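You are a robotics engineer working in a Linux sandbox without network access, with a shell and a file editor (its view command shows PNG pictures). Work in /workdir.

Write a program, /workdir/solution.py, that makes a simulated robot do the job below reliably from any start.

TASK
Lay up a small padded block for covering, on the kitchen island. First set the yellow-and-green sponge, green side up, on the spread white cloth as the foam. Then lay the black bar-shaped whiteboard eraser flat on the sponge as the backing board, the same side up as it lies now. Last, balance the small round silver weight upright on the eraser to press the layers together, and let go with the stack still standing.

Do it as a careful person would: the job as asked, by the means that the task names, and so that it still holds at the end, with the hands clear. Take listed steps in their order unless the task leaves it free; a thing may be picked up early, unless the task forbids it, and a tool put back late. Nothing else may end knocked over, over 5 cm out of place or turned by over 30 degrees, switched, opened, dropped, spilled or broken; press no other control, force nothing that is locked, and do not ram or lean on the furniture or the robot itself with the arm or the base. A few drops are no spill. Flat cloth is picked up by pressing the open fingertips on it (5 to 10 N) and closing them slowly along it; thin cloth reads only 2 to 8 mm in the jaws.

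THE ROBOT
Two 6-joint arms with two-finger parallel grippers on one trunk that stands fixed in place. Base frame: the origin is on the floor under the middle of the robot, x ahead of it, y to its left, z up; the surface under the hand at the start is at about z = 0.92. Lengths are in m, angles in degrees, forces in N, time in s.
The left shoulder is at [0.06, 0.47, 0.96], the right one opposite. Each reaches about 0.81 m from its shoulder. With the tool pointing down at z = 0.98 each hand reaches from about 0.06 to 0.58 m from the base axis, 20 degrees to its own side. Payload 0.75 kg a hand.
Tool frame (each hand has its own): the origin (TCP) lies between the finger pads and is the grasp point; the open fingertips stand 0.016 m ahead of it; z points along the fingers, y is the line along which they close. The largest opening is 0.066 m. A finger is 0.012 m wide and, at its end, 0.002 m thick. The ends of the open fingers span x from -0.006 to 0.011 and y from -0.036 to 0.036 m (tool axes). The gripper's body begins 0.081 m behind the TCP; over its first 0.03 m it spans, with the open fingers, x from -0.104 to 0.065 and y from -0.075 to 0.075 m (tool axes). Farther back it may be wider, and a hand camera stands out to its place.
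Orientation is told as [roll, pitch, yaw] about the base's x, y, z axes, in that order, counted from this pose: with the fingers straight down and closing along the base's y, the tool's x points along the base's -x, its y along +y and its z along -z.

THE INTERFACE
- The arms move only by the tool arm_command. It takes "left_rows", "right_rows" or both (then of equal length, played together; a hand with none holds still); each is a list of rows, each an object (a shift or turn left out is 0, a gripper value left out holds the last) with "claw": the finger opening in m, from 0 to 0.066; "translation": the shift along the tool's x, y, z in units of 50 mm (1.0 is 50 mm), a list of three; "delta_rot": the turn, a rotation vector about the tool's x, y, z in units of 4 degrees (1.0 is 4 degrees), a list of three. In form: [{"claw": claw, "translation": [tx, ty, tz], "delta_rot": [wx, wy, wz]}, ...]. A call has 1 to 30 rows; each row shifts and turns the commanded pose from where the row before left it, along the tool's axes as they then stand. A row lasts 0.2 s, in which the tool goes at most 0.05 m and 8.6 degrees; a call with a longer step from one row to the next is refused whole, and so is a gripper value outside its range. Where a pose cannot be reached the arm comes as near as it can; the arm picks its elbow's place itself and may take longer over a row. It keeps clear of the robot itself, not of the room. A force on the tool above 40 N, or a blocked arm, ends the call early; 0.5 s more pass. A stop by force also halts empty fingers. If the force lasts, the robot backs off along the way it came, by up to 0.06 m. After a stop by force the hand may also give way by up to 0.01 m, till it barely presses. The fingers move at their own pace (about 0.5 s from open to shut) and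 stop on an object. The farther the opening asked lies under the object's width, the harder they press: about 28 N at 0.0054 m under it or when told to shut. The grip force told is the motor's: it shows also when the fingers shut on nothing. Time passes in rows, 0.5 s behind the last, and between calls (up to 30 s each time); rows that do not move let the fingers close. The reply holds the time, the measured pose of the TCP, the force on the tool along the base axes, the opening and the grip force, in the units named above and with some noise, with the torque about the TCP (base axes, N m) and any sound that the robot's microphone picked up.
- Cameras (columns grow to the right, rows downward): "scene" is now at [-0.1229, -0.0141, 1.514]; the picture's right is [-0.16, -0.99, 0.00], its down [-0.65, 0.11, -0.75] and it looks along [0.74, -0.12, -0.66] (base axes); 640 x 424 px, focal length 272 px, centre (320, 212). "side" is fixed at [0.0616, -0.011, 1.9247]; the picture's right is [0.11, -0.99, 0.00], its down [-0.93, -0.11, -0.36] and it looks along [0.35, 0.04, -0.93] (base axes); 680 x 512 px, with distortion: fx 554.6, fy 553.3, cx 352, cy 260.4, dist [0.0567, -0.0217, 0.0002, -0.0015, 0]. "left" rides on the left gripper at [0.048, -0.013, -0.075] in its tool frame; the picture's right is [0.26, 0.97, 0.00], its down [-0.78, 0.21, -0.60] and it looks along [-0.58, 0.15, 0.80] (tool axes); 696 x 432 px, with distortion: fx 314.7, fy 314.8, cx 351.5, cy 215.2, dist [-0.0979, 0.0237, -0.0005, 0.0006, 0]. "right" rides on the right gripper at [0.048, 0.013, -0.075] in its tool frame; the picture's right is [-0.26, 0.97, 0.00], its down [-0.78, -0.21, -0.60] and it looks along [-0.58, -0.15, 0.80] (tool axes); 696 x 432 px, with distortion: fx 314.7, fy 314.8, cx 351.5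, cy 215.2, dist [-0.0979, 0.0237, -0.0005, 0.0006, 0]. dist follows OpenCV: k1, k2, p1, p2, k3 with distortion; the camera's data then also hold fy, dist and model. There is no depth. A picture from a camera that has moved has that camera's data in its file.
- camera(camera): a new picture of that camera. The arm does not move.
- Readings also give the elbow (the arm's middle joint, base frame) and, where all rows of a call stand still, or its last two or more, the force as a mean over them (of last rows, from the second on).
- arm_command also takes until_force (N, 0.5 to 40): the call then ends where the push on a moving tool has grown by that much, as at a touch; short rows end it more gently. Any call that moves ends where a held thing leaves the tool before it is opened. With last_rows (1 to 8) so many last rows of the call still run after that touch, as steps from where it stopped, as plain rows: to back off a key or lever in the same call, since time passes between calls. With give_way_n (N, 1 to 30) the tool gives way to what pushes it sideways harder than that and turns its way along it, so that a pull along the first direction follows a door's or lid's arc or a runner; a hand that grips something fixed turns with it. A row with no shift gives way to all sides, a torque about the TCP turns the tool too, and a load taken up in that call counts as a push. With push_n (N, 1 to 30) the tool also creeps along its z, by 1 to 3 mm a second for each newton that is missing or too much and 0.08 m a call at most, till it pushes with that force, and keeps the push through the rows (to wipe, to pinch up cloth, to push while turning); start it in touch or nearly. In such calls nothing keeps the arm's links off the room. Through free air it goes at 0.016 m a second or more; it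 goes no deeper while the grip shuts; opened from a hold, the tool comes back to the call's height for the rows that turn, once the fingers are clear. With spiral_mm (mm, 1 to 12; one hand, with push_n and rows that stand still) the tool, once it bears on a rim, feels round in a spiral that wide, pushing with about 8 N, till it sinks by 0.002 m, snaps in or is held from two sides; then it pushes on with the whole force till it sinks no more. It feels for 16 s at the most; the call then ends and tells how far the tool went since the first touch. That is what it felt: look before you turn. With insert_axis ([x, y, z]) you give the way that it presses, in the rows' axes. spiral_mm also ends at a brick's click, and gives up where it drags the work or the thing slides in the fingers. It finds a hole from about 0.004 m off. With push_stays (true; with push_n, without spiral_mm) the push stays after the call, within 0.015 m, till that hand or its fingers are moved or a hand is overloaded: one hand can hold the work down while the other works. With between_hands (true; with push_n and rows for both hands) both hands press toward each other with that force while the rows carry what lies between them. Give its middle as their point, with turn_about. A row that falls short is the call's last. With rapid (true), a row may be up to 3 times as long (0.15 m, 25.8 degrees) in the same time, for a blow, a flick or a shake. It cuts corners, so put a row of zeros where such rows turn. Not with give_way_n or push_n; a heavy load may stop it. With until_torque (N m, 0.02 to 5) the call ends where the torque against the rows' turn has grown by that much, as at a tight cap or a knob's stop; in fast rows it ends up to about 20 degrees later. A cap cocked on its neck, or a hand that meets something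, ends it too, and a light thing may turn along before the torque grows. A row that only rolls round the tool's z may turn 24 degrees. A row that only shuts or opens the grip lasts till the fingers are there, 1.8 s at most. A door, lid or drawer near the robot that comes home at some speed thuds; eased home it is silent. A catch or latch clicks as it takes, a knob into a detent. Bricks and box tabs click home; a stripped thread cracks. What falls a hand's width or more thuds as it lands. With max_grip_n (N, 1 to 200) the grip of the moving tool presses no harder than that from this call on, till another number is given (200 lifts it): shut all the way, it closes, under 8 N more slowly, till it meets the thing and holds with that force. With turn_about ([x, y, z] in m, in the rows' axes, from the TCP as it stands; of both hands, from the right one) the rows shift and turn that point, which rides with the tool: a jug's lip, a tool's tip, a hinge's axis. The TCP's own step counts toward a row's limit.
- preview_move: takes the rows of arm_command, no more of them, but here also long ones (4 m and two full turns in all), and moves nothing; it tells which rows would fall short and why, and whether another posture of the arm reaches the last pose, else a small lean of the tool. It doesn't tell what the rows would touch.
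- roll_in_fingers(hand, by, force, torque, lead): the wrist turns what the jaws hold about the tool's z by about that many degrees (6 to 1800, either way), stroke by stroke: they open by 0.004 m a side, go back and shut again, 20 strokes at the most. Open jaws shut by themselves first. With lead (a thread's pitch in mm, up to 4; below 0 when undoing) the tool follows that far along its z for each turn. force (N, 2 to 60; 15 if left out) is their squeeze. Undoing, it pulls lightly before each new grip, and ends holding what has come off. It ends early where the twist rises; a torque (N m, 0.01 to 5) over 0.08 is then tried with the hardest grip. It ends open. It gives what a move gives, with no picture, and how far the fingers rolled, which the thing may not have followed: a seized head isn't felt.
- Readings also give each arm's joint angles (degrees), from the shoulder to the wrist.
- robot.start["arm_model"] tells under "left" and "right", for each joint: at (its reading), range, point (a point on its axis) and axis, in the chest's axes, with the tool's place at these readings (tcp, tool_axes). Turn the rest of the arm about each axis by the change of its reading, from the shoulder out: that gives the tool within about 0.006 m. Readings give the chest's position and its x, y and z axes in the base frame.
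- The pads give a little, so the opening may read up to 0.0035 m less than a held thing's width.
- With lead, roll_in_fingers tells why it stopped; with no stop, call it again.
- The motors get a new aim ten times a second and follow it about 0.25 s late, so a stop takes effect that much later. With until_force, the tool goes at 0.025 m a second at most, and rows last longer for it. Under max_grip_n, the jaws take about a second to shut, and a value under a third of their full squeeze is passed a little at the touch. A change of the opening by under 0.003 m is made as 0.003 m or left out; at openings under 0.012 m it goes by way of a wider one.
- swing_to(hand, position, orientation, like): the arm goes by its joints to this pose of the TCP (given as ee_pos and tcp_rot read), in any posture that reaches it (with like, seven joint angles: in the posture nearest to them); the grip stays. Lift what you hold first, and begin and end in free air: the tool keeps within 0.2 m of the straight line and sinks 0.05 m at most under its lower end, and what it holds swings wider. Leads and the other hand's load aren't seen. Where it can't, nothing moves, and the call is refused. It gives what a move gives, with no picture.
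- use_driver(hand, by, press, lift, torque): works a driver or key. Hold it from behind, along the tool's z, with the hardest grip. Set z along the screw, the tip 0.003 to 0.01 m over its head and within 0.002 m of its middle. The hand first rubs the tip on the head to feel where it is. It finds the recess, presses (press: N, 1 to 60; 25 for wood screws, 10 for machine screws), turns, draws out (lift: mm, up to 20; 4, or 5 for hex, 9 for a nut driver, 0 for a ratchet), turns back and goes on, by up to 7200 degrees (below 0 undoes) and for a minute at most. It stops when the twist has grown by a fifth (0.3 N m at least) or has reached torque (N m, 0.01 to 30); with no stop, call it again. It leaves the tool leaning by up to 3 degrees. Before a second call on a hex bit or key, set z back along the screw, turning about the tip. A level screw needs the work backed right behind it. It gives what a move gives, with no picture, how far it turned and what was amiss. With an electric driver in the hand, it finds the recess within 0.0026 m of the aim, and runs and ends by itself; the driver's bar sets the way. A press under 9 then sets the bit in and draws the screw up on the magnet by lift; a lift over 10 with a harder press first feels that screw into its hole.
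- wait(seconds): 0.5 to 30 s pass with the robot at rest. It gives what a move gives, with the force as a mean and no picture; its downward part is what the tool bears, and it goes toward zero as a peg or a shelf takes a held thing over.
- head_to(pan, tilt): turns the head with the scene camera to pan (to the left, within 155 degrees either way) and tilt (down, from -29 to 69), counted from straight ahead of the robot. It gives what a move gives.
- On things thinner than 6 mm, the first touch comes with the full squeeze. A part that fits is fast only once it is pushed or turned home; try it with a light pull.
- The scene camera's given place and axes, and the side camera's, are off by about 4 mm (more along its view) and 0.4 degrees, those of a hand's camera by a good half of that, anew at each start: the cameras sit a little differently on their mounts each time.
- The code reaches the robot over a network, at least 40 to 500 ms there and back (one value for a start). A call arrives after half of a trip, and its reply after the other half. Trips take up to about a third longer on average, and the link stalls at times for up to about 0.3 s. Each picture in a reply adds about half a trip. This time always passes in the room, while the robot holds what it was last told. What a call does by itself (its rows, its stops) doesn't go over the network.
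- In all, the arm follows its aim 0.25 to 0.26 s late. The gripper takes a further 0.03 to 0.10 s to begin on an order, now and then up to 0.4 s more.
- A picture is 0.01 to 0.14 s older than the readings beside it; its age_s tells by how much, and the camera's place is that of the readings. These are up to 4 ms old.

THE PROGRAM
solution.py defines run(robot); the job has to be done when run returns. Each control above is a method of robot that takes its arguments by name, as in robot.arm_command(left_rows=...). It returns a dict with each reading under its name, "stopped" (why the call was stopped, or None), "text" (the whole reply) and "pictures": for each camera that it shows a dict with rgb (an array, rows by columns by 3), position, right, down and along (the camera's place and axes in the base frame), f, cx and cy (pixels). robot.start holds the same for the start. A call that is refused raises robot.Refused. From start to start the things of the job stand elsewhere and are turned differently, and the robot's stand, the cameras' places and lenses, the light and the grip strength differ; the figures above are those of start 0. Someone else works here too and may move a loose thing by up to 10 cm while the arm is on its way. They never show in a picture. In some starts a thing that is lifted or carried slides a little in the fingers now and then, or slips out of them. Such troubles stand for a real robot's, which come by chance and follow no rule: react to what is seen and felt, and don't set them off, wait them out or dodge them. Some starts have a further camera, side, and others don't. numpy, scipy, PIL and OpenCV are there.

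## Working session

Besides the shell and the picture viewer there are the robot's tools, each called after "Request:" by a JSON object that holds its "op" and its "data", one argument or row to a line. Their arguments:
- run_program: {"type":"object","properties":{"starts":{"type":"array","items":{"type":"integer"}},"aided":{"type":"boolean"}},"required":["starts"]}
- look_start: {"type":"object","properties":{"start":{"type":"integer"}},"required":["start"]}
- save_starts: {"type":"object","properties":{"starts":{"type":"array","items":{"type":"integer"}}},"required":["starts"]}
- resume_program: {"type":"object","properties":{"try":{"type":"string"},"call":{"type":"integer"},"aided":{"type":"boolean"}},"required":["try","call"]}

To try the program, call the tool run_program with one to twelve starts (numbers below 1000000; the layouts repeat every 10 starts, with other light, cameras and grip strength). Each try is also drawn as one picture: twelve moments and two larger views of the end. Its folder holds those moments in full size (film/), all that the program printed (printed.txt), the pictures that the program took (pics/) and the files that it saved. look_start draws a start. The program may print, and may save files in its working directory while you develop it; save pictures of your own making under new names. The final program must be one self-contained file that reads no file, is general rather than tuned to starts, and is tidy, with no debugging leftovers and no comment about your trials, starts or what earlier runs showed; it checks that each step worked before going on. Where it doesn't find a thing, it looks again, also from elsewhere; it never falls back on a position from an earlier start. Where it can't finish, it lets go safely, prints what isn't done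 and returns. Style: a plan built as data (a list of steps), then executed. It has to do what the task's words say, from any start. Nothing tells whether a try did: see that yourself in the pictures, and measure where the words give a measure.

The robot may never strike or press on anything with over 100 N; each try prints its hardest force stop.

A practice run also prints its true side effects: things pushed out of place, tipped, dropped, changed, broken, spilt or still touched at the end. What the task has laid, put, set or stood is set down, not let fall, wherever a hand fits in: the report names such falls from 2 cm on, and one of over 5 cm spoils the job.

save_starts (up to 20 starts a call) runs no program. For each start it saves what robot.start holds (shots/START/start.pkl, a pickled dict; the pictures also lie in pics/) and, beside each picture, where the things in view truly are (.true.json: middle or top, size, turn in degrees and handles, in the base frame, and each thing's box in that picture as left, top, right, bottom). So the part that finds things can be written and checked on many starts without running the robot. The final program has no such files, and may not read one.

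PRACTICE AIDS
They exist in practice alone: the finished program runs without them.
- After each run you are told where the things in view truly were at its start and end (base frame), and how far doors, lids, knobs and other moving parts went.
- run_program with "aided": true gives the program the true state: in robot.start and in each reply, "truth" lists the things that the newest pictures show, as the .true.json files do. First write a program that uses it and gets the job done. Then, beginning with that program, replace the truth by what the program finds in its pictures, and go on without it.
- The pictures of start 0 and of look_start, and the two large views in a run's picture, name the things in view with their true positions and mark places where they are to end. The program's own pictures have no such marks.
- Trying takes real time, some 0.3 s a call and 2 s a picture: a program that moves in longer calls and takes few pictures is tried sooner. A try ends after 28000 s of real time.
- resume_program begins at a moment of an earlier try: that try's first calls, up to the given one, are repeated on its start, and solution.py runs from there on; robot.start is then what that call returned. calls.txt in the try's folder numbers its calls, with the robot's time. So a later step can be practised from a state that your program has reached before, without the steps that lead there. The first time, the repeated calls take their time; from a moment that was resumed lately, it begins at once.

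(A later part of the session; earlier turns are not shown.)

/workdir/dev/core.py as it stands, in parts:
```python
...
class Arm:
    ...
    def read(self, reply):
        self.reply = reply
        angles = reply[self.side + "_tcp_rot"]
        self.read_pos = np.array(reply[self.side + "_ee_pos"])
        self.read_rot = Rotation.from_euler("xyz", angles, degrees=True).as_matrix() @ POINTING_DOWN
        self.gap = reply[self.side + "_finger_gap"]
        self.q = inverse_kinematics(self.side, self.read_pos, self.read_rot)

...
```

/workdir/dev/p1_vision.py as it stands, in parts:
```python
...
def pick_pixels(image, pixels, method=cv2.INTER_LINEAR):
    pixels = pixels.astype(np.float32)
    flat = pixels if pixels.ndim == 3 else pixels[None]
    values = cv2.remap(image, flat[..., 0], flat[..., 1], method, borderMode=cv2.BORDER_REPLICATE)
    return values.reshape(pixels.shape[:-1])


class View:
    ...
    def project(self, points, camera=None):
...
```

```bash
cd /workdir; ls; ls dev runs; cat dev/build.sh; cat dev/p0_head.py; cat dev/p1_vision.py
```

```text
dev
dump.py
pics
runs
shots
solution.py
start0
dev:
all.py
base.py
build.sh
core.py
mont.py
p0_head.py
p1_vision.py
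t1.py
t2.py
t3.py
t4.py
t5.py
vis.py

runs:
002_start0
003_start0
003_start1
003_start5
004_start14
004_start2
004_start3
005_start0
005_start2
005_start4
005_start9
#!/bin/bash
# dev build keeps #DEV lines; "final" strips them
cd /workdir
cat dev/p[0-9]_*.py > dev/all.py
if [ "$1" = final ]; then grep -v '#DEV' dev/all.py > solution.py; elif [ "$1" = dev ]; then cat dev/all.py dev/devtail.py > solution.py; fi
"""Lay up a padded block: sponge on the cloth, eraser on the sponge, weight on the eraser.

The head camera maps the counter and finds the things.  Each hand picture is matched against the
grain of that map, which gives the hand's true pose; the joint readings only bridge short moves.
"""
import itertools
from dataclasses import dataclass, field, replace

import cv2
import numpy as np
from scipy import ndimage
from scipy.optimize import least_squares
from scipy.spatial import ConvexHull
from scipy.spatial.transform import Rotation

TOP = 0.92  # height of the counter
UP = np.array([0.0, 0.0, 1.0])


class Trouble(Exception):
    """A move or a look did not go as planned."""


# ------------------------------------------------------------------ geometry

def rot_x(a):
    c, s = np.cos(a), np.sin(a)
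    return np.array([[1, 0, 0], [0, c, -s], [0, s, c]])


def rot_y(a):
    c, s = np.cos(a), np.sin(a)
    return np.array([[c, 0, s], [0, 1, 0], [-s, 0, c]])


def rot_z(a):
    c, s = np.cos(a), np.sin(a)
    return np.array([[c, -s, 0], [s, c, 0], [0, 0, 1]])


def turn_of(vector):
    return Rotation.from_rotvec(vector).as_matrix()


def vector_of(turn):
    return Rotation.from_matrix(turn).as_rotvec()


def bearing(vector):
    return np.arctan2(vector[1], vector[0])


def distance(a, b):
    """Distance over the counter, heights left aside."""
    return np.linalg.norm((a - b)[..., :2], axis=-1)


@dataclass(frozen=True)
class Pose:
    pos: np.ndarray
    rot: np.ndarray

    def __matmul__(self, other):
        return Pose(self.pos + self.rot @ other.pos, self.rot @ other.rot)

    def inverse(self):
        return Pose(-self.rot.T @ self.pos, self.rot.T)

    def apply(self, points):
        return points @ self.rot.T + self.pos

    def shifted(self, shift):
        return Pose(self.pos + shift, self.rot)

    def nudged(self, change):
        """Shifted by the first three numbers and turned on the spot by the last three."""
        return Pose(self.pos + change[:3], turn_of(change[3:]) @ self.rot)

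    @property
    def yaw(self):
        return bearing(self.rot[:, 0])


def standing(x, y, z, yaw=0.0):
    return Pose(np.array([x, y, z], float), rot_z(yaw))


def lattice(xs, ys, zs):
    return np.array(list(itertools.product(xs, ys, zs)), float)


# ------------------------------------------------------------------ pictures

def blur(image, sigma):
    return cv2.GaussianBlur(image.astype(np.float32), (0, 0), sigma)


def ramp(value, zero, one):
    return np.clip((value - zero) / (one - zero), 0, 1)


def pick_pixels(image, pixels, method=cv2.INTER_LINEAR):
    pixels = pixels.astype(np.float32)
    flat = pixels if pixels.ndim == 3 else pixels[None]
    values = cv2.remap(image, flat[..., 0], flat[..., 1], method, borderMode=cv2.BORDER_REPLICATE)
    return values.reshape(pixels.shape[:-1])


class View:
    """A picture with its camera.  After balance(), colours count from the counter's own."""

    def __init__(self, picture):
        axes = np.array([picture["right"], picture["down"], picture["along"]]).T
        self.camera = Pose(np.array(picture["position"], float), turn_of(vector_of(axes)))
        self.focal = np.array([picture["f"], picture.get("fy", picture["f"])])
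        self.centre = np.array([picture["cx"], picture["cy"]]) - 0.5
        self.dist = picture.get("dist", np.zeros(5))
        red, green, blue = np.moveaxis(np.log(picture["rgb"].astype(np.float32) + 10), 2, 0)
        self.light = (red + green + blue) / 3
        self.green = blur(green - (red + blue) / 2, 0.7)
        self.warm = blur(red - blue, 0.7)
        self.clear = np.zeros_like(self.light)
        self.clear[2:-2, 2:-2] = 1

    def project(self, points, camera=None):
        local = (camera or self.camera).inverse().apply(points)
        depth = np.maximum(local[..., 2], 1e-4)
        x, y = np.clip(local[..., 0] / depth, -9, 9), np.clip(local[..., 1] / depth, -9, 9)
        k1, k2, p1, p2, k3 = self.dist
        r2 = np.minimum(x * x + y * y, 3.0)
        gain = 1 + r2 * (k1 + r2 * (k2 + r2 * k3))
        bent = [x * gain + 2 * p1 * x * y + p2 * (r2 + 2 * x * x),
                y * gain + 2 * p2 * x * y + p1 * (r2 + 2 * y * y)]
        return np.stack(bent, -1) * self.focal + self.centre

    def shows(self, pixels):
        return pick_pixels(self.clear, pixels) > 0.99

    def hide(self, points, margin=4):
        """Leave out what lies behind the convex body with these corners."""
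        hull = cv2.convexHull(self.project(points).round().astype(np.int32))
        cv2.fillConvexPoly(self.clear, hull, 0)
        cv2.polylines(self.clear, [hull], True, 0, 2 * margin)

    def balance(self, bare_points):
        pixels = self.project(bare_points[::1 + len(bare_points) // 20000])
        pixels = pixels[self.shows(pixels)]
        if len(pixels) < 30:
            raise Trouble("too little of the counter is in the picture")
        for channel in (self.light, self.green, self.warm):
            channel -= np.median(pick_pixels(channel, pixels))

    def pixels_per_metre(self, point):
        return self.focal[0] / max(self.camera.inverse().apply(point)[2], 0.03)

    def find_edges(self, image, pixels, normals, span, width=3):
        """Along each normal, the offset at which the image falls the most, and by how much."""
        steps = np.arange(-span - width, span + width + 1)
        rays = pixels[:, None] + steps[:, None] * normals[:, None]
        aside = (normals[:, ::-1] * [1, -1])[:, None] * width / 2
        profiles = sum(pick_pixels(image, rays + k * aside) for k in (-1, 0, 1)) / 3
        slope = np.linspace(0.4, 1, width)
        kernel = np.concatenate([slope, [0], -slope[::-1]]) / slope.sum()
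        blocked = ndimage.maximum_filter1d(~self.shows(rays), len(kernel), axis=1)
        fall = np.where(blocked, 0, ndimage.correlate1d(profiles, kernel, axis=1))[:, width:-width]
        at = (fall * (1 - 0.3 * np.linspace(-1, 1, 2 * span + 1) ** 2))[:, 1:-1].argmax(1) + 1
        before, peak, after = (fall[np.arange(len(at)), at + k] for k in (-1, 0, 1))
        return at - span + vertex(before, peak, after), peak


def vertex(before, peak, after):
    """Where between three samples the parabola through them has its top."""
    return np.clip(0.5 * (before - after) / np.minimum(before + after - 2 * peak, -1e-9), -1, 1)


def fit_edges(view, image, outline, pose, spread, spans, least_fall):
    """Move a body until its outline lies on the image's edges.

    outline(pose) gives points of the body and their directions along its silhouette; spread is how
    far each of the pose's six freedoms may be off.  Returns the pose and the share of the visible
    outline that found an edge.
    """
    change, support = np.zeros(6), 0.0
    for span in spans:
        now = pose.nudged(change * spread)
        points, along = outline(now)
        pixels = view.project(now.apply(points))
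        ahead = view.project(now.apply(points + 1e-4 * along)) - pixels
        normals = ahead[:, ::-1] * [1, -1] / (np.linalg.norm(ahead, axis=1, keepdims=True) + 1e-12)
        scale = view.pixels_per_metre(now.pos)
        offsets, fall = view.find_edges(image, pixels, normals, max(2, int(span * scale)), 2 + (scale > 1200))
        good = fall > least_fall
        if good.sum() < 6:
            return pose, 0.0
        edges, slack = pixels + offsets[:, None] * normals, max(0.6, 0.15 * span * scale)

        def misses(x):
            seen = view.project(pose.nudged(x * spread).apply(points[good]))
            return np.concatenate([((seen - edges[good]) * normals[good]).sum(1) / slack, x])

        result = least_squares(misses, change, loss="cauchy", max_nfev=15)
        change = result.x
        on_edge = np.abs(result.fun[:-6]) * slack < max(1.0, 0.0012 * scale)
        support = on_edge.sum() / max(view.shows(pixels).sum(), good.sum(), 0.25 * len(points))
    return pose.nudged(change * spread), support


# ------------------------------------------------------------------ the counter

CELL = 0.0015
CELLS = np.stack(np.meshgrid(np.arange(0.15, 1.0, CELL), np.arange(-0.65, 0.6, CELL), TOP,
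                             indexing="ij"), -1)[:, :, 0]


def disc(radius):
    return cv2.getStructuringElement(cv2.MORPH_ELLIPSE, (2 * round(radius / CELL) + 1,) * 2)


def largest_patch(mask):
    labels, count = ndimage.label(mask)
    return labels == 1 + np.bincount(labels.ravel())[1:].argmax() if count else mask > 0


def stone_grain(view, cells):
    """The stone's speckle as seen from above, and the cells where the view shows bare stone."""
    pixels = view.project(cells)
    density = np.minimum(*(np.linalg.norm(np.gradient(pixels, axis=k), axis=-1) for k in (0, 1)))
    smooth = ramp(density, 1.5, 3.0)
    light = ((1 - smooth) * pick_pixels(view.light, pixels, cv2.INTER_CUBIC)
             + smooth * pick_pixels(blur(view.light, 1.3), pixels))
    green, warm = (blur(pick_pixels(channel, pixels), 2) for channel in (view.green, view.warm))
    bare = view.shows(pixels) & (density > 0.15) & (green > -0.024) & (green < 0.06) & (np.abs(warm) < 0.2)
    speckle = blur(light, 0.7) - blur(light, 2.2)
    speckle /= np.sqrt(blur(speckle ** 2, 3)) + 0.012
    return (speckle * cv2.erode(bare.astype(np.uint8), disc(0.003))).astype(np.float32), bare


class Counter:
    """A map of the counter from the head camera: its speckle, its outline and what stands on it."""

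    def __init__(self, view):
        ahead = CELLS[(CELLS[..., 0] > 0.3) & (np.abs(CELLS[..., 1]) < 0.2)]
        view.balance(ahead[pick_pixels(view.warm, view.project(ahead[None]))[0] < 0.55])
        self.grain = np.zeros(CELLS.shape[:2], np.float32)
        self.bare = np.zeros(CELLS.shape[:2], bool)
        self.add(view)
        patch = largest_patch(cv2.morphologyEx(self.bare.astype(np.uint8), cv2.MORPH_OPEN, disc(0.012)))
        top = cv2.fillConvexPoly(np.zeros(patch.shape, np.uint8),
                                 cv2.convexHull(cv2.findNonZero(patch.astype(np.uint8))), 1)
        self.top = top > 0
        self.bare &= self.top
        self.inland = ndimage.distance_transform_edt(np.pad(self.top, 1))[1:-1, 1:-1] * CELL
        wood = (pick_pixels(view.warm, view.project(CELLS)) > 0.4).astype(np.uint8)
        wood = cv2.morphologyEx(wood, cv2.MORPH_OPEN, disc(0.045))
        self.off_board = ndimage.distance_transform_edt(wood == 0) * CELL if wood.any() else self.inland + 1

    def add(self, view):
        grain, bare = stone_grain(view, CELLS)
        self.grain = np.where(self.grain == 0, grain, np.where(grain == 0, self.grain, (grain + self.grain) / 2))
        self.bare |= bare

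    @staticmethod
    def lookup(layer, points):
        index = np.round((points[..., :2] - CELLS[0, 0, :2]) / CELL).astype(int)
        return layer[np.clip(index[..., 0], 0, layer.shape[0] - 1), np.clip(index[..., 1], 0, layer.shape[1] - 1)]

    def balance(self, view):
        view.balance(CELLS[self.bare & (distance(CELLS, view.camera.pos) < 2.5 * (view.camera.pos[2] - TOP))])

    def match(self, view, reach, half=12):
        """Pairs of places: where patches of speckle seem to lie, and where the map has them."""
        near = np.argwhere(distance(CELLS[::8, ::8], view.camera.pos) < 0.33) * 8
        (top, left), (bottom, right) = near.min(0), near.max(0)
        cells = CELLS[top:bottom, left:right]
        grain, bare = stone_grain(view, cells)
        cover = cv2.blur(bare.astype(np.float32), (2 * half + 1,) * 2, borderType=cv2.BORDER_CONSTANT)
        spots = np.argwhere(cover[half:-half:9, half:-half:9] > 0.7) * 9 + half
        spots = spots[np.argsort(distance(cells[tuple(spots.T)], view.camera.pos))[:220]]
        padded = np.pad(self.grain, reach + half)[top:, left:]
        pairs = []
        for i, j in spots:
            size = 2 * (reach + half) + 1
            score = cv2.matchTemplate(padded[i:i + size, j:j + size],
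                                      grain[i - half:i + half + 1, j - half:j + half + 1], cv2.TM_CCORR)
            a, b = np.unravel_index(score.argmax(), score.shape)
            if min(a, b) > 0 and max(a, b) < 2 * reach:
                shift = [a - reach + vertex(*score[a - 1:a + 2, b]), b - reach + vertex(*score[a, b - 1:b + 2]), 0]
                pairs.append([cells[i, j], cells[i, j] + CELL * np.array(shift)])
        return np.array(pairs).reshape(-1, 2, 3)

    def register(self, view):
        """Correct the view's camera pose by the speckle; False, and no change, if it does not match."""
        guess, spread = view.camera, np.array([0.015] * 3 + [0.07] * 3)
        change = np.zeros(6)
        for reach, tolerance in ((30, 0.003), (8, 0.002), (4, 0.0015)):
            pairs = self.match(view, reach)
            agree = np.zeros(len(pairs), bool)
            if len(pairs) >= 10:
                flags = cv2.findHomography(pairs[:, 0, :2], pairs[:, 1, :2], cv2.RANSAC, tolerance, maxIters=3000)[1]
                agree = agree if flags is None else flags.ravel() > 0
            if agree.sum() < 10:
                view.camera = guess
                return False
            rays, places = view.camera.inverse().apply(pairs[agree, 0]), pairs[agree, 1]

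            def misses(x):
                camera = guess.nudged(x * spread)
                down = rays @ camera.rot.T
                hits = camera.pos + down * (TOP - camera.pos[2]) / down[:, 2:]
                return np.concatenate([(hits - places)[:, :2].ravel() / 0.0005, x])

            result = least_squares(misses, change, loss="soft_l1")
            change = result.x
            view.camera = guess.nudged(change * spread)
        close = np.linalg.norm(result.fun[:-6].reshape(-1, 2), axis=1) < 2.0
        view.quality=(int(close.sum()),len(pairs)) #DEV
        if close.sum() < max(20, 0.4 * len(pairs)) or np.abs(change).max() > 2.5:
            view.camera = guess
            return False
        return True


# ------------------------------------------------------------------ the things

def slab(length, width, low, high, corner):
    """Points of an upright slab with rounded corners."""
    angles = np.radians([quarter + part for quarter in (0, 90, 180, 270) for part in (1, 30, 60, 89)])
    ring = np.stack([np.cos(angles), np.sin(angles)], 1)
    ring = np.sign(ring) * [length / 2 - corner, width / 2 - corner] + corner * ring
    return np.array([[x, y, z] for z in (low, high) for x, y in ring])


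class Thing:
    """A thing of the job.  Its pose is that of the middle of its underside, x along its length."""
    name, size, turns = "", np.zeros(3), np.radians(np.arange(0, 180, 10))
    mark_height, mark_size = 0.0, np.zeros(2)
    least_support, least_fill = 0.55, 0.6

    def __init__(self):
        self.pose = None

    def likeness(self, view):
        """For each pixel, 0 to 1: how much it looks like the thing."""
        raise NotImplementedError

    def body(self, eye):
        """Points round the part that likeness() marks, as seen from the eye (in the thing's frame)."""
        raise NotImplementedError

    def outline(self, view, pose, count=72):
        points = self.body(pose.inverse().apply(view.camera.pos))
        local = view.camera.inverse().apply(pose.apply(points))
        loop = points[ConvexHull(local[:, :2] / np.maximum(local[:, 2:], 0.005)).vertices]
        sides = np.roll(loop, -1, 0) - loop
        lengths = np.linalg.norm(sides, axis=1)
        marks = (np.arange(count) + 0.5) / count * lengths.sum()
        side = np.searchsorted(lengths.cumsum(), marks)
        along = sides[side] / lengths[side, None]
        return loop[side] + along * (marks - lengths.cumsum()[side] + lengths[side])[:, None], along

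    def fill(self, view, likeness, pose):
        """How well the inside of the outline looks like the thing, and the share of it in view."""
        rim = self.outline(view, pose)[0]
        inside = np.concatenate([rim.mean(0) + part * (rim - rim.mean(0)) for part in (0.3, 0.55, 0.8)])
        pixels = view.project(pose.apply(inside))
        seen = view.shows(pixels)
        return (pick_pixels(likeness, pixels)[seen].mean() if seen.any() else 0.0), seen.mean()

    def fit(self, view, pose, spread=None, reach=0.012):
        """The thing's exact pose near this one, or None if the view does not bear it out."""
        if spread is None:
            spread = np.array([0.01, 0.01, 0.0003, 0, 0, 0.3 * (len(self.turns) > 1)])
        likeness = self.likeness(view)
        pose, support = fit_edges(view, likeness, lambda at: self.outline(view, at), pose, spread,
                                  (reach, reach / 2, 0.003, 0.002), 0.25)
        fill, seen = self.fill(view, likeness, pose)
        self.last=(round(support,2),round(float(fill),2),round(float(seen),2)) #DEV
        return pose if support > self.least_support and fill > self.least_fill and seen > 0.25 else None

    def clues(self, view, cells):
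        """The likeness laid out on the cells, and a map of doubt to take off its blobs."""
        pixels = view.project(cells)
        return pick_pixels(self.likeness(view), pixels) * view.shows(pixels), 0

    def guesses(self, view, counter, floor, near=None, within=0.16):
        """Likely poses on a surface of that height, the best first."""
        cells = CELLS[::2, ::2] + (floor - TOP + self.mark_height) * UP
        likeness, doubt = self.clues(view, cells)
        half = int(self.mark_size[0] * 0.6 / (2 * CELL)) + 6
        x, y = np.mgrid[-half:half + 1, -half:half + 1] * 2 * CELL
        scores = []
        for turn in self.turns:
            c, s = np.cos(turn), np.sin(turn)
            beyond = np.maximum(np.abs(c * x + s * y) - self.mark_size[0] / 2, np.abs(c * y - s * x) - self.mark_size[1] / 2)
            if len(self.turns) == 1:
                beyond = np.hypot(x, y) - self.mark_size[0] / 2
            inside, around = beyond < 0, (beyond > 0.007) & (beyond < 0.017)
            scores.append(cv2.filter2D(likeness, -1, (inside / inside.sum() - around / around.sum()).astype(np.float32)))
        best = (np.max(scores, 0) - doubt) * ((counter.inland > 0.008) & (counter.off_board > 0.005))[::2, ::2]
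        if near is not None:
            best *= distance(cells, near) < within
        peaks = np.argwhere((best == ndimage.maximum_filter(best, 15)) & (best > 0.15))
        peaks = peaks[np.argsort(-best[tuple(peaks.T)])[:4]]
        self.scores=[round(float(best[i,j]),2) for i,j in peaks] #DEV
        return [standing(*cells[i, j, :2], floor, self.turns[np.argmax([s[i, j] for s in scores])]) for i, j in peaks]

    def search(self, view, counter, floor, near=None, within=0.16):
        """The thing's pose on a surface of that height, or None."""
        for guess in self.guesses(view, counter, floor, near, within):
            pose = self.fit(view, guess)
            if pose is not None:
                return pose
        return None


class Sponge(Thing):
    """Known by its green pad."""
    name, size = "sponge", np.array([0.090, 0.060, 0.030])
    mark_height, mark_size = 0.028, size[:2]

    def likeness(self, view):
        return ramp(view.green, 0.06, 0.3) * ramp(view.warm, 0.45, 0.15)

    def body(self, eye):
        return slab(*self.size[:2], self.size[2] - 0.007, self.size[2], 0.007)


class Eraser(Thing):
    """Known by its black back, above the felt."""
    name, size = "eraser", np.array([0.100, 0.030, 0.026])
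    mark_height, mark_size = 0.016, np.array([0.104, 0.036])

    def likeness(self, view):
        return ramp(view.green, 0.0, -0.04) * ramp(blur(view.light, 0.7), 0.0, -0.4)

    def body(self, eye):
        return np.vstack([slab(*self.size[:2], 0.005, self.size[2] - 0.003, 0.004),
                          slab(*self.size[:2] - 0.005, 0.005, self.size[2], 0.002)])


class Weight(Thing):
    """Known by the cap of its dome, which mirrors the grey room while its wall mirrors the stone."""
    name, size, turns = "weight", np.array([0.040, 0.040, 0.027]), np.zeros(1)
    mark_height, mark_size = 0.022, np.array([0.030, 0.030])
    least_support, least_fill = 0.45, 0.5
    wall = 0.013

    def likeness(self, view):
        return ramp(view.green, -0.005, -0.045)

    def body(self, eye):
        around, up = (a.ravel() for a in np.meshgrid(np.radians(np.arange(0, 360, 6)), np.radians(np.arange(0, 90, 2))))
        ball = np.stack([np.cos(around) * np.cos(up), np.sin(around) * np.cos(up), np.sin(up)], 1)
        radii = np.array([self.size[0] / 2, self.size[1] / 2, self.size[2] - self.wall])
        points, normals = ball * radii + self.wall * UP, ball / radii
        normals /= np.linalg.norm(normals, axis=1, keepdims=True)
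        rays = (points - eye) / np.linalg.norm(points - eye, axis=1, keepdims=True)
        facing = (rays * normals).sum(1)
        cap = (facing < 0) & (rays[:, 2] - 2 * facing * normals[:, 2] > -0.05)
        return points[cap] if cap.sum() > 20 else points

    def clues(self, view, cells):
        """A lamp's glare is grey as well, but its surroundings are bright where the weight's are shaded."""
        likeness = super().clues(view, cells)[0]
        light = pick_pixels(view.light, view.project(cells))
        x, y = np.mgrid[-10:11, -10:11] * 2 * CELL
        ring = ((np.hypot(x, y) > 0.018) & (np.hypot(x, y) < 0.028)).astype(np.float32)
        glare = cv2.filter2D(light, -1, ring / ring.sum()) - cv2.medianBlur(cv2.blur(light, (35, 35)), 5)
        return likeness, 1.5 * np.maximum(glare, 0) + ramp(blur(light, 3), -0.3, -0.6)


def find_cloth(view, counter):
    """The middle of the white cloth, whatever lies on it, or None."""
    pixels = view.project(CELLS + 0.004 * UP)
    white = (pick_pixels(view.light, pixels) > 0.28) & (blur(pick_pixels(view.green, pixels), 1.5) < -0.012)
    white = cv2.morphologyEx((white & counter.top).astype(np.uint8), cv2.MORPH_OPEN, disc(0.006))
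    patch = largest_patch(white)
    if patch.sum() * CELL ** 2 < 0.015:
        return None
    corners = cv2.boxPoints(cv2.minAreaRect(CELLS[patch][:, :2].astype(np.float32)))
    return standing(*corners.mean(0), TOP, bearing(corners[1] - corners[0])), np.linalg.norm(corners - np.roll(corners,1,0),axis=1)[:2]
```

```bash
cd /workdir; cat dev/core.py; cat dev/t5.py; cat dev/t3.py; cat dev/mont.py; cat dev/base.py
```

```text
import copy

import cv2
import numpy as np
from scipy.optimize import least_squares
from scipy.spatial.transform import Rotation

# ---------------------------------------------------------------- the robot
SHOULDER = {"left": np.array([0.06, 0.47, 0.96]), "right": np.array([0.06, -0.47, 0.96])}
UPPER_ARM, FOREARM, HAND = 0.3059, 0.300, 0.200
POINTING_DOWN = np.diag([-1.0, 1.0, -1.0])
WIDE_OPEN = 0.066
UP = np.array([0.0, 0.0, 1.0])


def rot_x(a):
    c, s = np.cos(a), np.sin(a)
    return np.array([[1, 0, 0], [0, c, -s], [0, s, c]])


def rot_y(a):
    c, s = np.cos(a), np.sin(a)
    return np.array([[c, 0, s], [0, 1, 0], [-s, 0, c]])


def rot_z(a):
    c, s = np.cos(a), np.sin(a)
    return np.array([[c, -s, 0], [s, c, 0], [0, 0, 1]])


def turn_of(vector):
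    return Rotation.from_rotvec(vector).as_matrix()


def vector_of(turn):
    return Rotation.from_matrix(turn).as_rotvec()


def inverse_kinematics(side, pos, rot):
    """Waist, upper arm's lean, elbow's bend and the three wrist angles; None beyond reach."""
    wrist = pos - HAND * rot[:, 2] - SHOULDER[side]
    cos_bend = (wrist @ wrist - UPPER_ARM ** 2 - FOREARM ** 2) / (2 * UPPER_ARM * FOREARM)
    if abs(cos_bend) > 1:
        return None
    waist, bend = np.arctan2(wrist[1], wrist[0]), np.arccos(cos_bend)
    lean = np.arctan2(np.hypot(*wrist[:2]), wrist[2]) - np.arctan2(
        FOREARM * np.sin(bend), UPPER_ARM + FOREARM * cos_bend)
    m = (rot_z(waist) @ rot_y(lean + bend)).T @ rot
    return np.array([waist, lean, bend, np.arctan2(m[1, 2], m[0, 2]), np.arccos(m[2, 2]),
                     np.arctan2(m[2, 1], -m[2, 0])])


def forward_kinematics(side, q):
    upper = rot_z(q[0]) @ rot_y(q[1])
    fore = upper @ rot_y(q[2])
    rot = fore @ rot_z(q[3]) @ rot_y(q[4]) @ rot_z(q[5])
    return SHOULDER[side] + UPPER_ARM * upper[:, 2] + FOREARM * fore[:, 2] + HAND * rot[:, 2], rot


def joint_lag(q, slack):
    """How far each joint rests off its command: slack is 0 after a forward move, 1 after a backward one."""
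    tool = np.sin(q[1] + q[2] + q[4])
    lever = UPPER_ARM * np.sin(q[1]) + FOREARM * np.sin(q[1] + q[2]) + HAND * tool
    low = np.array([-0.12, 2.0 * lever - 0.56, 0.0, -0.16, 0.1 * tool - 0.2, -0.16])
    high = np.array([0.14, 2.75 * lever + 1.08, 0.75 - 0.5 * tool, 0.14, 0.2 * tool + 0.2, 0.16])
    return np.radians(low + slack * (high - low))


class Arm:
    def __init__(self, robot, side):
        self.robot, self.side = robot, side
        self.slack = np.full(6, 0.5)
        self.claw = WIDE_OPEN
        self.read(robot.start)

    def read(self, reply):
        self.reply = reply
        angles = reply[self.side + "_tcp_rot"]
        self.read_pos = np.array(reply[self.side + "_ee_pos"])
        self.read_rot = Rotation.from_euler("xyz", angles, degrees=True).as_matrix() @ POINTING_DOWN
        self.gap = reply[self.side + "_finger_gap"]
        self.q = inverse_kinematics(self.side, self.read_pos, self.read_rot)

    def follow(self, path):
        """Lead the joints along the path, commanding ahead of their sag and friction."""
        q, slack = self.q, self.slack
        pos, rot = forward_kinematics(self.side, q - joint_lag(q, slack))
        rows = []
        for ahead in path:
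            slack = np.clip(slack - (ahead - q) / np.radians(0.08), 0, 1)
            q = ahead
            to_pos, to_rot = forward_kinematics(self.side, q - joint_lag(q, slack))
            shift, turn = to_pos - pos, vector_of(rot.T @ to_rot)
            parts = int(max(np.linalg.norm(shift) / 0.048, np.degrees(np.linalg.norm(turn)) / 8.4)) + 1
            for _ in range(parts):
                rows.append({"translation": (rot.T @ shift / parts / 0.05).tolist(),
                             "delta_rot": (np.degrees(turn) / parts / 4).tolist()})
                rot = rot @ turn_of(turn / parts)
            pos = to_pos
        self.slack = slack
        rows.append({})
        for first in range(0, len(rows), 30):
            self.read(self.robot.arm_command(**{self.side + "_rows": rows[first:first + 30]}))
            if self.reply["stopped"]:
                print('STOPPED', self.reply["stopped"])
                return False
        return True

    def line(self, pos, rot, step=0.01):
        goal = inverse_kinematics(self.side, pos, rot)
        start, end = self.read_pos - HAND * self.read_rot[:, 2], pos - HAND * rot[:, 2]
        count = int(max(np.linalg.norm(end - start) / step, np.abs(goal - self.q).max() / (3.5 * step))) + 1
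        path = []
        for t in np.arange(1, count + 1) / count:
            turn = forward_kinematics(self.side, self.q + t * (goal - self.q))[1]
            path.append(inverse_kinematics(self.side, start + t * (end - start) + HAND * turn[:, 2], turn))
        return self.follow(path)

    def set_claw(self, width):
        self.claw = width
        self.read(self.robot.arm_command(**{self.side + "_rows": [{"claw": width}, {}]}))
import sys,pickle,json,glob,time; sys.path.insert(0,'/workdir/dev')
from all import *
np.set_printoptions(precision=1,suppress=True,linewidth=200)
NAMES={'sponge':'sponge','eraser':'whiteboard eraser','weight':'napkin weight'}
for s in range(int(sys.argv[1]),int(sys.argv[2])):
    d=pickle.load(open(f'/workdir/shots/{s}/start.pkl','rb'))
    T={}
    for f in glob.glob(f'/workdir/shots/{s}/pics/*.true.json'):
        for t in json.load(open(f))['things']: T[t['name']]=t
    t0=time.time()
    v=View(d['pictures']['scene']); C=Counter(v); line=f'{s:2d}'
    for th in (Sponge(),Eraser(),Weight()):
        p=th.search(v,C,TOP); t=T[NAMES[th.name]]
        line+=f' | {th.name[0]} {th.scores[:2]} '
        if p is None: line+=f'NONE {getattr(th,"last","")}'
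        else: line+=f'{(p.pos-t["centre"])[:2]*1000} {th.last[:2]}'
    c=find_cloth(v,C)
    line+=' | c '+('NONE' if c is None else f'{(c[0].pos-T["dish cloth"]["centre"])[:2]*1000}')
    print(line.replace('np.float64',''))
print(time.time()-t0)
import sys; sys.path.insert(0,'/workdir/dev')
from core import *; from vis import Cam; import pickle
from mont import mont
np.set_printoptions(precision=4,suppress=True,linewidth=200)
def toolcam(pic,pos,rot):
    c=Cam(pic); c.p=rot.T@(c.p-pos); c.R=rot.T@c.R; return c
views=[] # cam,gap,group
g=0
for s in range(60):
    d=pickle.load(open(f'/workdir/shots/{s}/start.pkl','rb'))
    for side in ['right','left']:
        R=Rotation.from_euler('xyz',d[side+'_tcp_rot'],degrees=True).as_matrix()@POINTING_DOWN
        views.append((toolcam(d['pictures'][side],np.array(d[side+'_ee_pos']),R),0.0659,g,side)); g+=1
for s in (0,2,4,9):
    log=pickle.load(open(f'/workdir/runs/005_start{s}/log.pkl','rb'))[0]
    for e in log:
        if e['tag']=='claw' and e['gap']>0.03: views.append((toolcam(e['pic'],e['pos'],e['rot']),e['gap'],g,e['side']))
    g+=1
def edges(F,P,N,span,w=3):
    t=np.arange(-span-w,span+w+1,dtype=np.float32)
    T=N[:,::-1]*[1,-1]
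    S=0
    for o in (-2,0,2):
        uv=(P[:,None]+t[None,:,None]*N[:,None]+o*T[:,None]).astype(np.float32)
        S=S+cv2.remap(F,uv[...,0],uv[...,1],cv2.INTER_LINEAR,borderMode=cv2.BORDER_REPLICATE)/3
    k=np.concatenate([np.linspace(0.3,1,w),[0],-np.linspace(1,0.3,w)]); k/=k[:w].sum()
    Rr=np.array([np.correlate(s,k,'valid') for s in S])
    i=np.clip(Rr.argmax(1),1,2*span-1); n=np.arange(len(P))
    a,b,c=Rr[n,i-1],Rr[n,i],Rr[n,i+1]
    return i-span+np.clip(0.5*(a-c)/(a+c-2*b-1e-9),-1,1),b
M0=np.array([[0.016,0.016,-0.02],[0.0065,0.0012,0.017],[0.0065,0.0003,0.017],[-0.0035,0.0003,0.018],[-0.0035,0.0003,0.018],[-0.02,0.0003,-0.04]])
def pts(M,gap):
    out=[];d=[]
    for sg in (-1,1):
        Q=(M+[0,gap/2,0])*[1,sg,1]
        for k,n in ((0,14),(2,5),(4,14)):
            t=np.linspace(0.15,0.85,n)[:,None] if n==5 else np.linspace(0.05,0.95,n)[:,None]
            out.append(Q[k]+t*(Q[k+1]-Q[k])); d.append(np.tile(sg*(Q[k+1]-Q[k]),(n,1)))
    return np.concatenate(out),np.concatenate(d)
Fs=[-np.log(v[0].rgb.astype(np.float32).mean(2)+15) for v in views]
M=M0.copy(); off=np.zeros((g,3))
for span in (24,10,5,3,3):
    obs=[]
    for (c,gap,gi,side),F in zip(views,Fs):
        P,D=pts(M,gap); uv=c.project(P-off[gi]); T=c.project(P-off[gi]+D*0.01)-uv; T/=np.linalg.norm(T,axis=1)[:,None]
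        N=T[:,::-1]*[-1,1]
        o,st=edges(F,uv,N,span); ok=(st>0.15)&(uv[:,0]>8)&(uv[:,0]<688)&(uv[:,1]<424)
        obs.append((uv+o[:,None]*N,N,ok))
    def res(x):
        M=x[:18].reshape(6,3); O=x[18:].reshape(-1,3); r=[]
        for (c,gap,gi,side),(uv,N,ok) in zip(views,obs):
            r.append(((c.project(pts(M,gap)[0]-O[gi])-uv)*N).sum(1)*ok)
        return np.concatenate(r+[O.ravel()/0.002,(M-M0).ravel()/0.002])
    import scipy.sparse as sp
    S=sp.lil_matrix((66*len(views)+3*g+18,18+3*g),dtype=int)
    S[:,:18]=1
    for i,v in enumerate(views): S[66*i:66*i+66,18+3*v[2]:21+3*v[2]]=1
    for i in range(3*g): S[66*len(views)+i,18+i]=1
    r=least_squares(res,np.concatenate([M.ravel(),off.ravel()]),loss='soft_l1',jac_sparsity=S,x_scale=0.001,max_nfev=15)
    M=r.x[:18].reshape(6,3); off=r.x[18:].reshape(-1,3)
    print(span,np.median(np.abs(r.fun[:66*len(views)])),np.mean([o[2].mean() for o in obs]))
print(M); print(off.mean(0),off.std(0),np.abs(off).max(0)); print(off[:120:2].mean(0),off[1:120:2].mean(0))
ims=[]
for i in (0,1,6,121):
    c,gap,gi,side=views[i]; a=c.rgb.copy()
    for u,v in c.project(pts(M,gap)[0]-off[gi]): cv2.circle(a,(int(round(u)),int(round(v))),1,(255,0,0),-1)
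    ims.append(a)
mont(ims,2,'/workdir/pics/m0.png')
from PIL import Image
import numpy as np
def mont(ims,cols,path,scale=1.0):
    ims=[Image.fromarray(np.ascontiguousarray(a)) if isinstance(a,np.ndarray) else a for a in ims]
    w=max(a.width for a in ims);h=max(a.height for a in ims)
    W=Image.new('RGB',(w*cols,h*((len(ims)+cols-1)//cols)))
    for i,a in enumerate(ims): W.paste(a,((i%cols)*w,(i//cols)*h))
    if scale!=1: W=W.resize((int(W.width*scale),int(W.height*scale)),Image.LANCZOS)
    W.save(path)
import numpy as np, pickle, time
from scipy.spatial.transform import Rotation as Rot
R0 = np.diag([-1., 1., -1.])
def rpy2R(r): return Rot.from_euler('xyz', r, degrees=True).as_matrix() @ R0
def R2rpy(R): return Rot.from_matrix(R @ R0).as_euler('xyz', degrees=True)
def pose(r, h): return np.array(r[h+'_ee_pos']), rpy2R(r[h+'_tcp_rot'])
def rows_between(p0,R0_,p1,R1,step=0.03,turn=6,claw=None):
    rv=Rot.from_matrix(R0_.T@R1).as_rotvec()
    n=max(1,int(np.ceil(max(np.linalg.norm(p1-p0)/step,np.degrees(np.linalg.norm(rv))/turn))))
    rows=[];R=R0_.copy()
    for i in range(n):
        row={'translation':list(map(float,R.T@(p1-p0)/n/0.05)),'delta_rot':list(map(float,np.degrees(rv)/n/4))}
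        if claw is not None: row['claw']=claw
        rows.append(row); R=R@Rot.from_rotvec(rv/n).as_matrix()
    return rows
UPPER, FORE, HAND, CRANK = 0.3059, 0.300, 0.200, np.radians(11.31)
SH={'left':np.array([0.06,0.47,0.96]),'right':np.array([0.06,-0.47,0.96])}
def Rz(a): return Rot.from_euler('z',a).as_matrix()
def Ry(a): return Rot.from_euler('y',a).as_matrix()
def Rx(a): return Rot.from_euler('x',a).as_matrix()
def ik(h,p,R):
    w=p-HAND*R[:,2]-SH[h]
    az=np.arctan2(w[1],w[0]); r=np.hypot(w[0],w[1]); d=np.linalg.norm(w)
    if d>UPPER+FORE: return None
    bend=np.arccos((d*d-UPPER**2-FORE**2)/(2*UPPER*FORE))
    up=np.arctan2(r,w[2])-np.arctan2(FORE*np.sin(bend),UPPER+FORE*np.cos(bend))
    M=(Rz(az)@Ry(up+bend)).T@R
    q5=np.arctan2(M[1,2],M[0,2]); q6=np.arccos(M[2,2]); q7=np.arctan2(M[2,1],-M[2,0])
    return np.degrees([az,up-CRANK,0,bend+CRANK,q5,q6,q7])
def fk(h,q):
    q=np.radians(q)
    A=Rz(q[0]); p=SH[h]+A@Ry(q[1]+CRANK)@[0,0,UPPER]
    B=A@Ry(q[1]+q[3]); p=p+B@[0,0,FORE]
    R=B@Rz(q[4])@Ry(q[5])@Rz(q[6])
    return p+HAND*R[:,2],R
```

```bash
cd /workdir; python3 - <<'E'
import re
p='dev/p1_vision.py'; s=open(p).read()
old=s[s.index('def pick_pixels'):s.index('class View')]
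new='''def pick_pixels(image, pixels, method=cv2.INTER_LINEAR):
    """The image's values at these pixels, however they are arranged."""
    flat = pixels.reshape(-1, 2).astype(np.float32)
    sheet = np.resize(flat, (len(flat) // 512 + 1, 512, 2))
    values = cv2.remap(image, sheet, None, method, borderMode=cv2.BORDER_REPLICATE)
    return values.ravel()[:len(flat)].reshape(pixels.shape[:-1])


'''
s=s.replace(old,new).replace("view.project(ahead[None]))[0] < 0.55","view.project(ahead)) < 0.55")
open(p,'w').write(s)
E
dev/build.sh; python3 dev/t5.py 0 30
```

```text
 0 | s [0.95] [-1.4 -9. ] ((1.0), 0.99) | e [0.9, 0.51] [-7.  -6.2] ((0.78), 0.99) | w [0.84, 0.36] [-9.1 -1.4] ((0.6), 0.75) | c [-2.1 -7.1]
 1 | s [0.71] [ 8.2 -7. ] ((0.93), 0.66) | e [0.78, 0.64] [ 0.9 -6.5] ((0.79), 0.94) | w [0.87, 0.44] [ 5.  -6.5] ((0.6), 0.82) | c [  4.9 -13.1]
 2 | s [0.8] [ 8.4 -4.5] ((1.0), 0.83) | e [0.79, 0.6] [ 1.3 -2.1] ((0.82), 1.0) | w [0.56, 0.55] [-133.9 -440.1] ((0.47), 0.62) | c [ 6.6 -3.1]
 3 | s [0.88] [13.8 -7.2] ((1.0), 0.93) | e [0.79, 0.44] [ 1.9 -6.1] ((0.79), 0.96) | w [0.88, 0.37] [6.5 1.3] ((0.74), 0.86) | c [16.7  3.6]
 4 | s [0.9] [-2.7  3.9] ((1.0), 0.94) | e [0.89, 0.5] [-9.2  5.8] ((0.88), 0.95) | w [0.44, 0.4] [ 241.8 -536.6] ((0.53), 0.82) | c [-2.7  3.3]
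 5 | s [0.95] [0.7 0.9] ((1.0), 0.99) | e [0.88, 0.59] [-4.3  0.9] ((0.89), 0.99) | w [0.82, 0.6] [ 0.4 -1.8] ((0.58), 0.79) | c NONE
 6 | s [0.9] [ -3.3 -13.4] ((0.97), 0.95) | e [0.68, 0.5] [-11.5  -6.1] ((0.67), 0.82) | w [0.51, 0.37] [ -18.3 -133.3] ((0.47), 0.66) | c [-331. -166.]
 7 | s [0.91] [10.6  5.7] ((0.85), 0.95) | e [0.95, 0.65] [3.7 6.9] ((0.96), 1.0) | w [0.47, 0.35] [ 7. 13.] ((0.6), 0.7) | c [10.7  6.8]
 8 | s [0.79] [ 8.3 -4.8] ((1.0), 0.86) | e [0.85, 0.6] [-4.3  1.5] ((0.88), 1.0) | w [0.93, 0.51] [5.7 2.1] ((1.0), 0.91) | c [ 6.  -1.4]
 9 | s [] NONE  | e [0.54, 0.52] [285.1  21.9] ((0.6), 0.99) | w [0.28, 0.27] [ 267.5 -253.5] ((0.57), 0.95) | c NONE
10 | s [0.92] [ 4.  -2.5] ((0.82), 0.98) | e [0.86, 0.59] [-0.2 -1.1] ((0.82), 0.95) | w [0.71, 0.5] [4.3 3.4] ((0.71), 0.68) | c [ 6.  -1.2]
11 | s [0.97] [14.3 -5.7] ((0.97), 1.0) | e [0.83, 0.65] [ 3.9 -3.6] ((0.9), 0.97) | w [0.73, 0.38] [9.6 0.5] ((0.9), 0.7) | c [ 15.8 -26.4]
12 | s [0.77] [-4.1  2.5] ((0.9), 0.84) | e [0.8, 0.66] [-10.4   1.5] ((0.78), 0.97) | w [0.32, 0.31] [-255.5 -276. ] ((0.51), 0.6) | c [-5.4 -0.3]
13 | s [0.85] [19.9 -6.2] ((1.0), 0.92) | e [0.82, 0.5] [ 7.5 -3.4] ((0.93), 0.99) | w [0.91, 0.39] [12.7 -0.3] ((1.0), 0.87) | c [15.2 -1.7]
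14 | s [0.85] [3.8 7.8] ((0.76), 0.91) | e [0.77, 0.65] [-4.5  5. ] ((0.69), 0.92) | w [0.39, 0.27] [-176.9  -61.3] ((0.6), 0.88) | c [1.4 5.4]
15 | s [0.96] [-3.2  0.5] ((1.0), 0.99) | e [0.84, 0.68] [-8.5  0.6] ((0.75), 0.96) | w [0.83, 0.44] [-6.5  1.6] ((0.9), 0.83) | c [-6.2 -0.2]
16 | s [0.84] [12.6  2.7] ((0.94), 0.91) | e [0.85, 0.6] [4.7 4.9] ((0.94), 0.99) | w [0.84, 0.51] [8.5 4.6] ((0.79), 0.83) | c [10.4 11.6]
17 | s [0.91] [ 7.2 -5.3] ((0.96), 0.95) | e [0.89, 0.61] [ 1.  -1.2] ((0.92), 0.95) | w [0.38, 0.37] [ 499.5 -537.1] ((0.53), 0.7) | c [ 9.5 -3.3]
18 | s [0.81] [-17.4   5.5] ((0.96), 0.87) | e [0.88, 0.6] [-17.9   9.2] ((0.82), 0.97) | w [0.53, 0.48] [-132.2 -109.9] ((0.53), 0.9) | c [-16.   -3.1]
19 | s [] NONE  | e [0.49, 0.48] NONE ((0.44), 0.84, 1.0) | w [0.43, 0.3] [315.6  66. ] ((0.69), 0.86) | c NONE
20 | s [0.92] [ 1.7 -2.8] ((0.96), 0.98) | e [0.91, 0.72] [-4.2 -0.6] ((0.88), 0.99) | w [0.8, 0.35] [-2.5 -0.2] ((0.88), 0.8) | c [-0.8 14.5]
21 | s [0.98] [9.6 0.5] ((0.97), 1.0) | e [0.82, 0.59] [ 1.3 -0.4] ((0.81), 0.98) | w [0.95, 0.47] [ 3.6 -0.7] ((0.86), 0.95) | c [  7.4 -27.8]
22 | s [] NONE  | e [0.76, 0.65] [0.8 3.7] ((0.65), 0.96) | w [0.41, 0.33] [-181.1   11.1] ((0.62), 0.9) | c [-19.1  -0.4]
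23 | s [0.82] [ 5.4 -2.8] ((0.99), 0.88) | e [0.83, 0.72] [-4.3  1.4] ((0.93), 1.0) | w [0.85, 0.42] [ 3.9 -0. ] ((0.75), 0.8) | c [4.7 1.1]
24 | s [0.88] [-5.  13.4] ((0.9), 0.91) | e [0.89, 0.57] [-10.1  13.4] ((0.94), 0.95) | w [0.38, 0.36] [-236.9 -307.8] ((0.49), 0.71) | c [-3.1  9.7]
25 | s [0.96] [-10.3  -1.1] ((1.0), 0.99) | e [0.9, 0.67] [-11.6   1.1] ((0.79), 0.99) | w [0.92, 0.62] [-7.  -5.6] ((0.64), 0.92) | c NONE
26 | s [0.83] [13.1 -3.5] ((0.93), 0.87) | e [0.86, 0.63] [ 3.8 -0.5] ((1.0), 0.97) | w [0.74, 0.38] [-78.7  14.2] ((0.62), 0.92) | c [ 8.6 -1.7]
27 | s [0.83] [-3.3  5.1] ((0.79), 0.88) | e [0.94, 0.65] [-9.   2.9] ((1.0), 1.0) | w [0.95, 0.44] [-11.7   1.4] ((0.85), 0.93) | c [-8.1  5.5]
28 | s [0.79] [-5.1 -2.1] ((0.97), 0.84) | e [0.86, 0.58] [-12.4   2.3] ((0.76), 0.99) | w [0.92, 0.46] [-7.9  0.8] ((1.0), 0.93) | c [6.3 1.9]
29 | s [] NONE  | e [0.51, 0.47] [279.7   8.6] ((0.62), 0.95) | w [0.44, 0.39] [378.3  67.6] ((0.49), 0.93) | c NONE
0.40723514556884766
```

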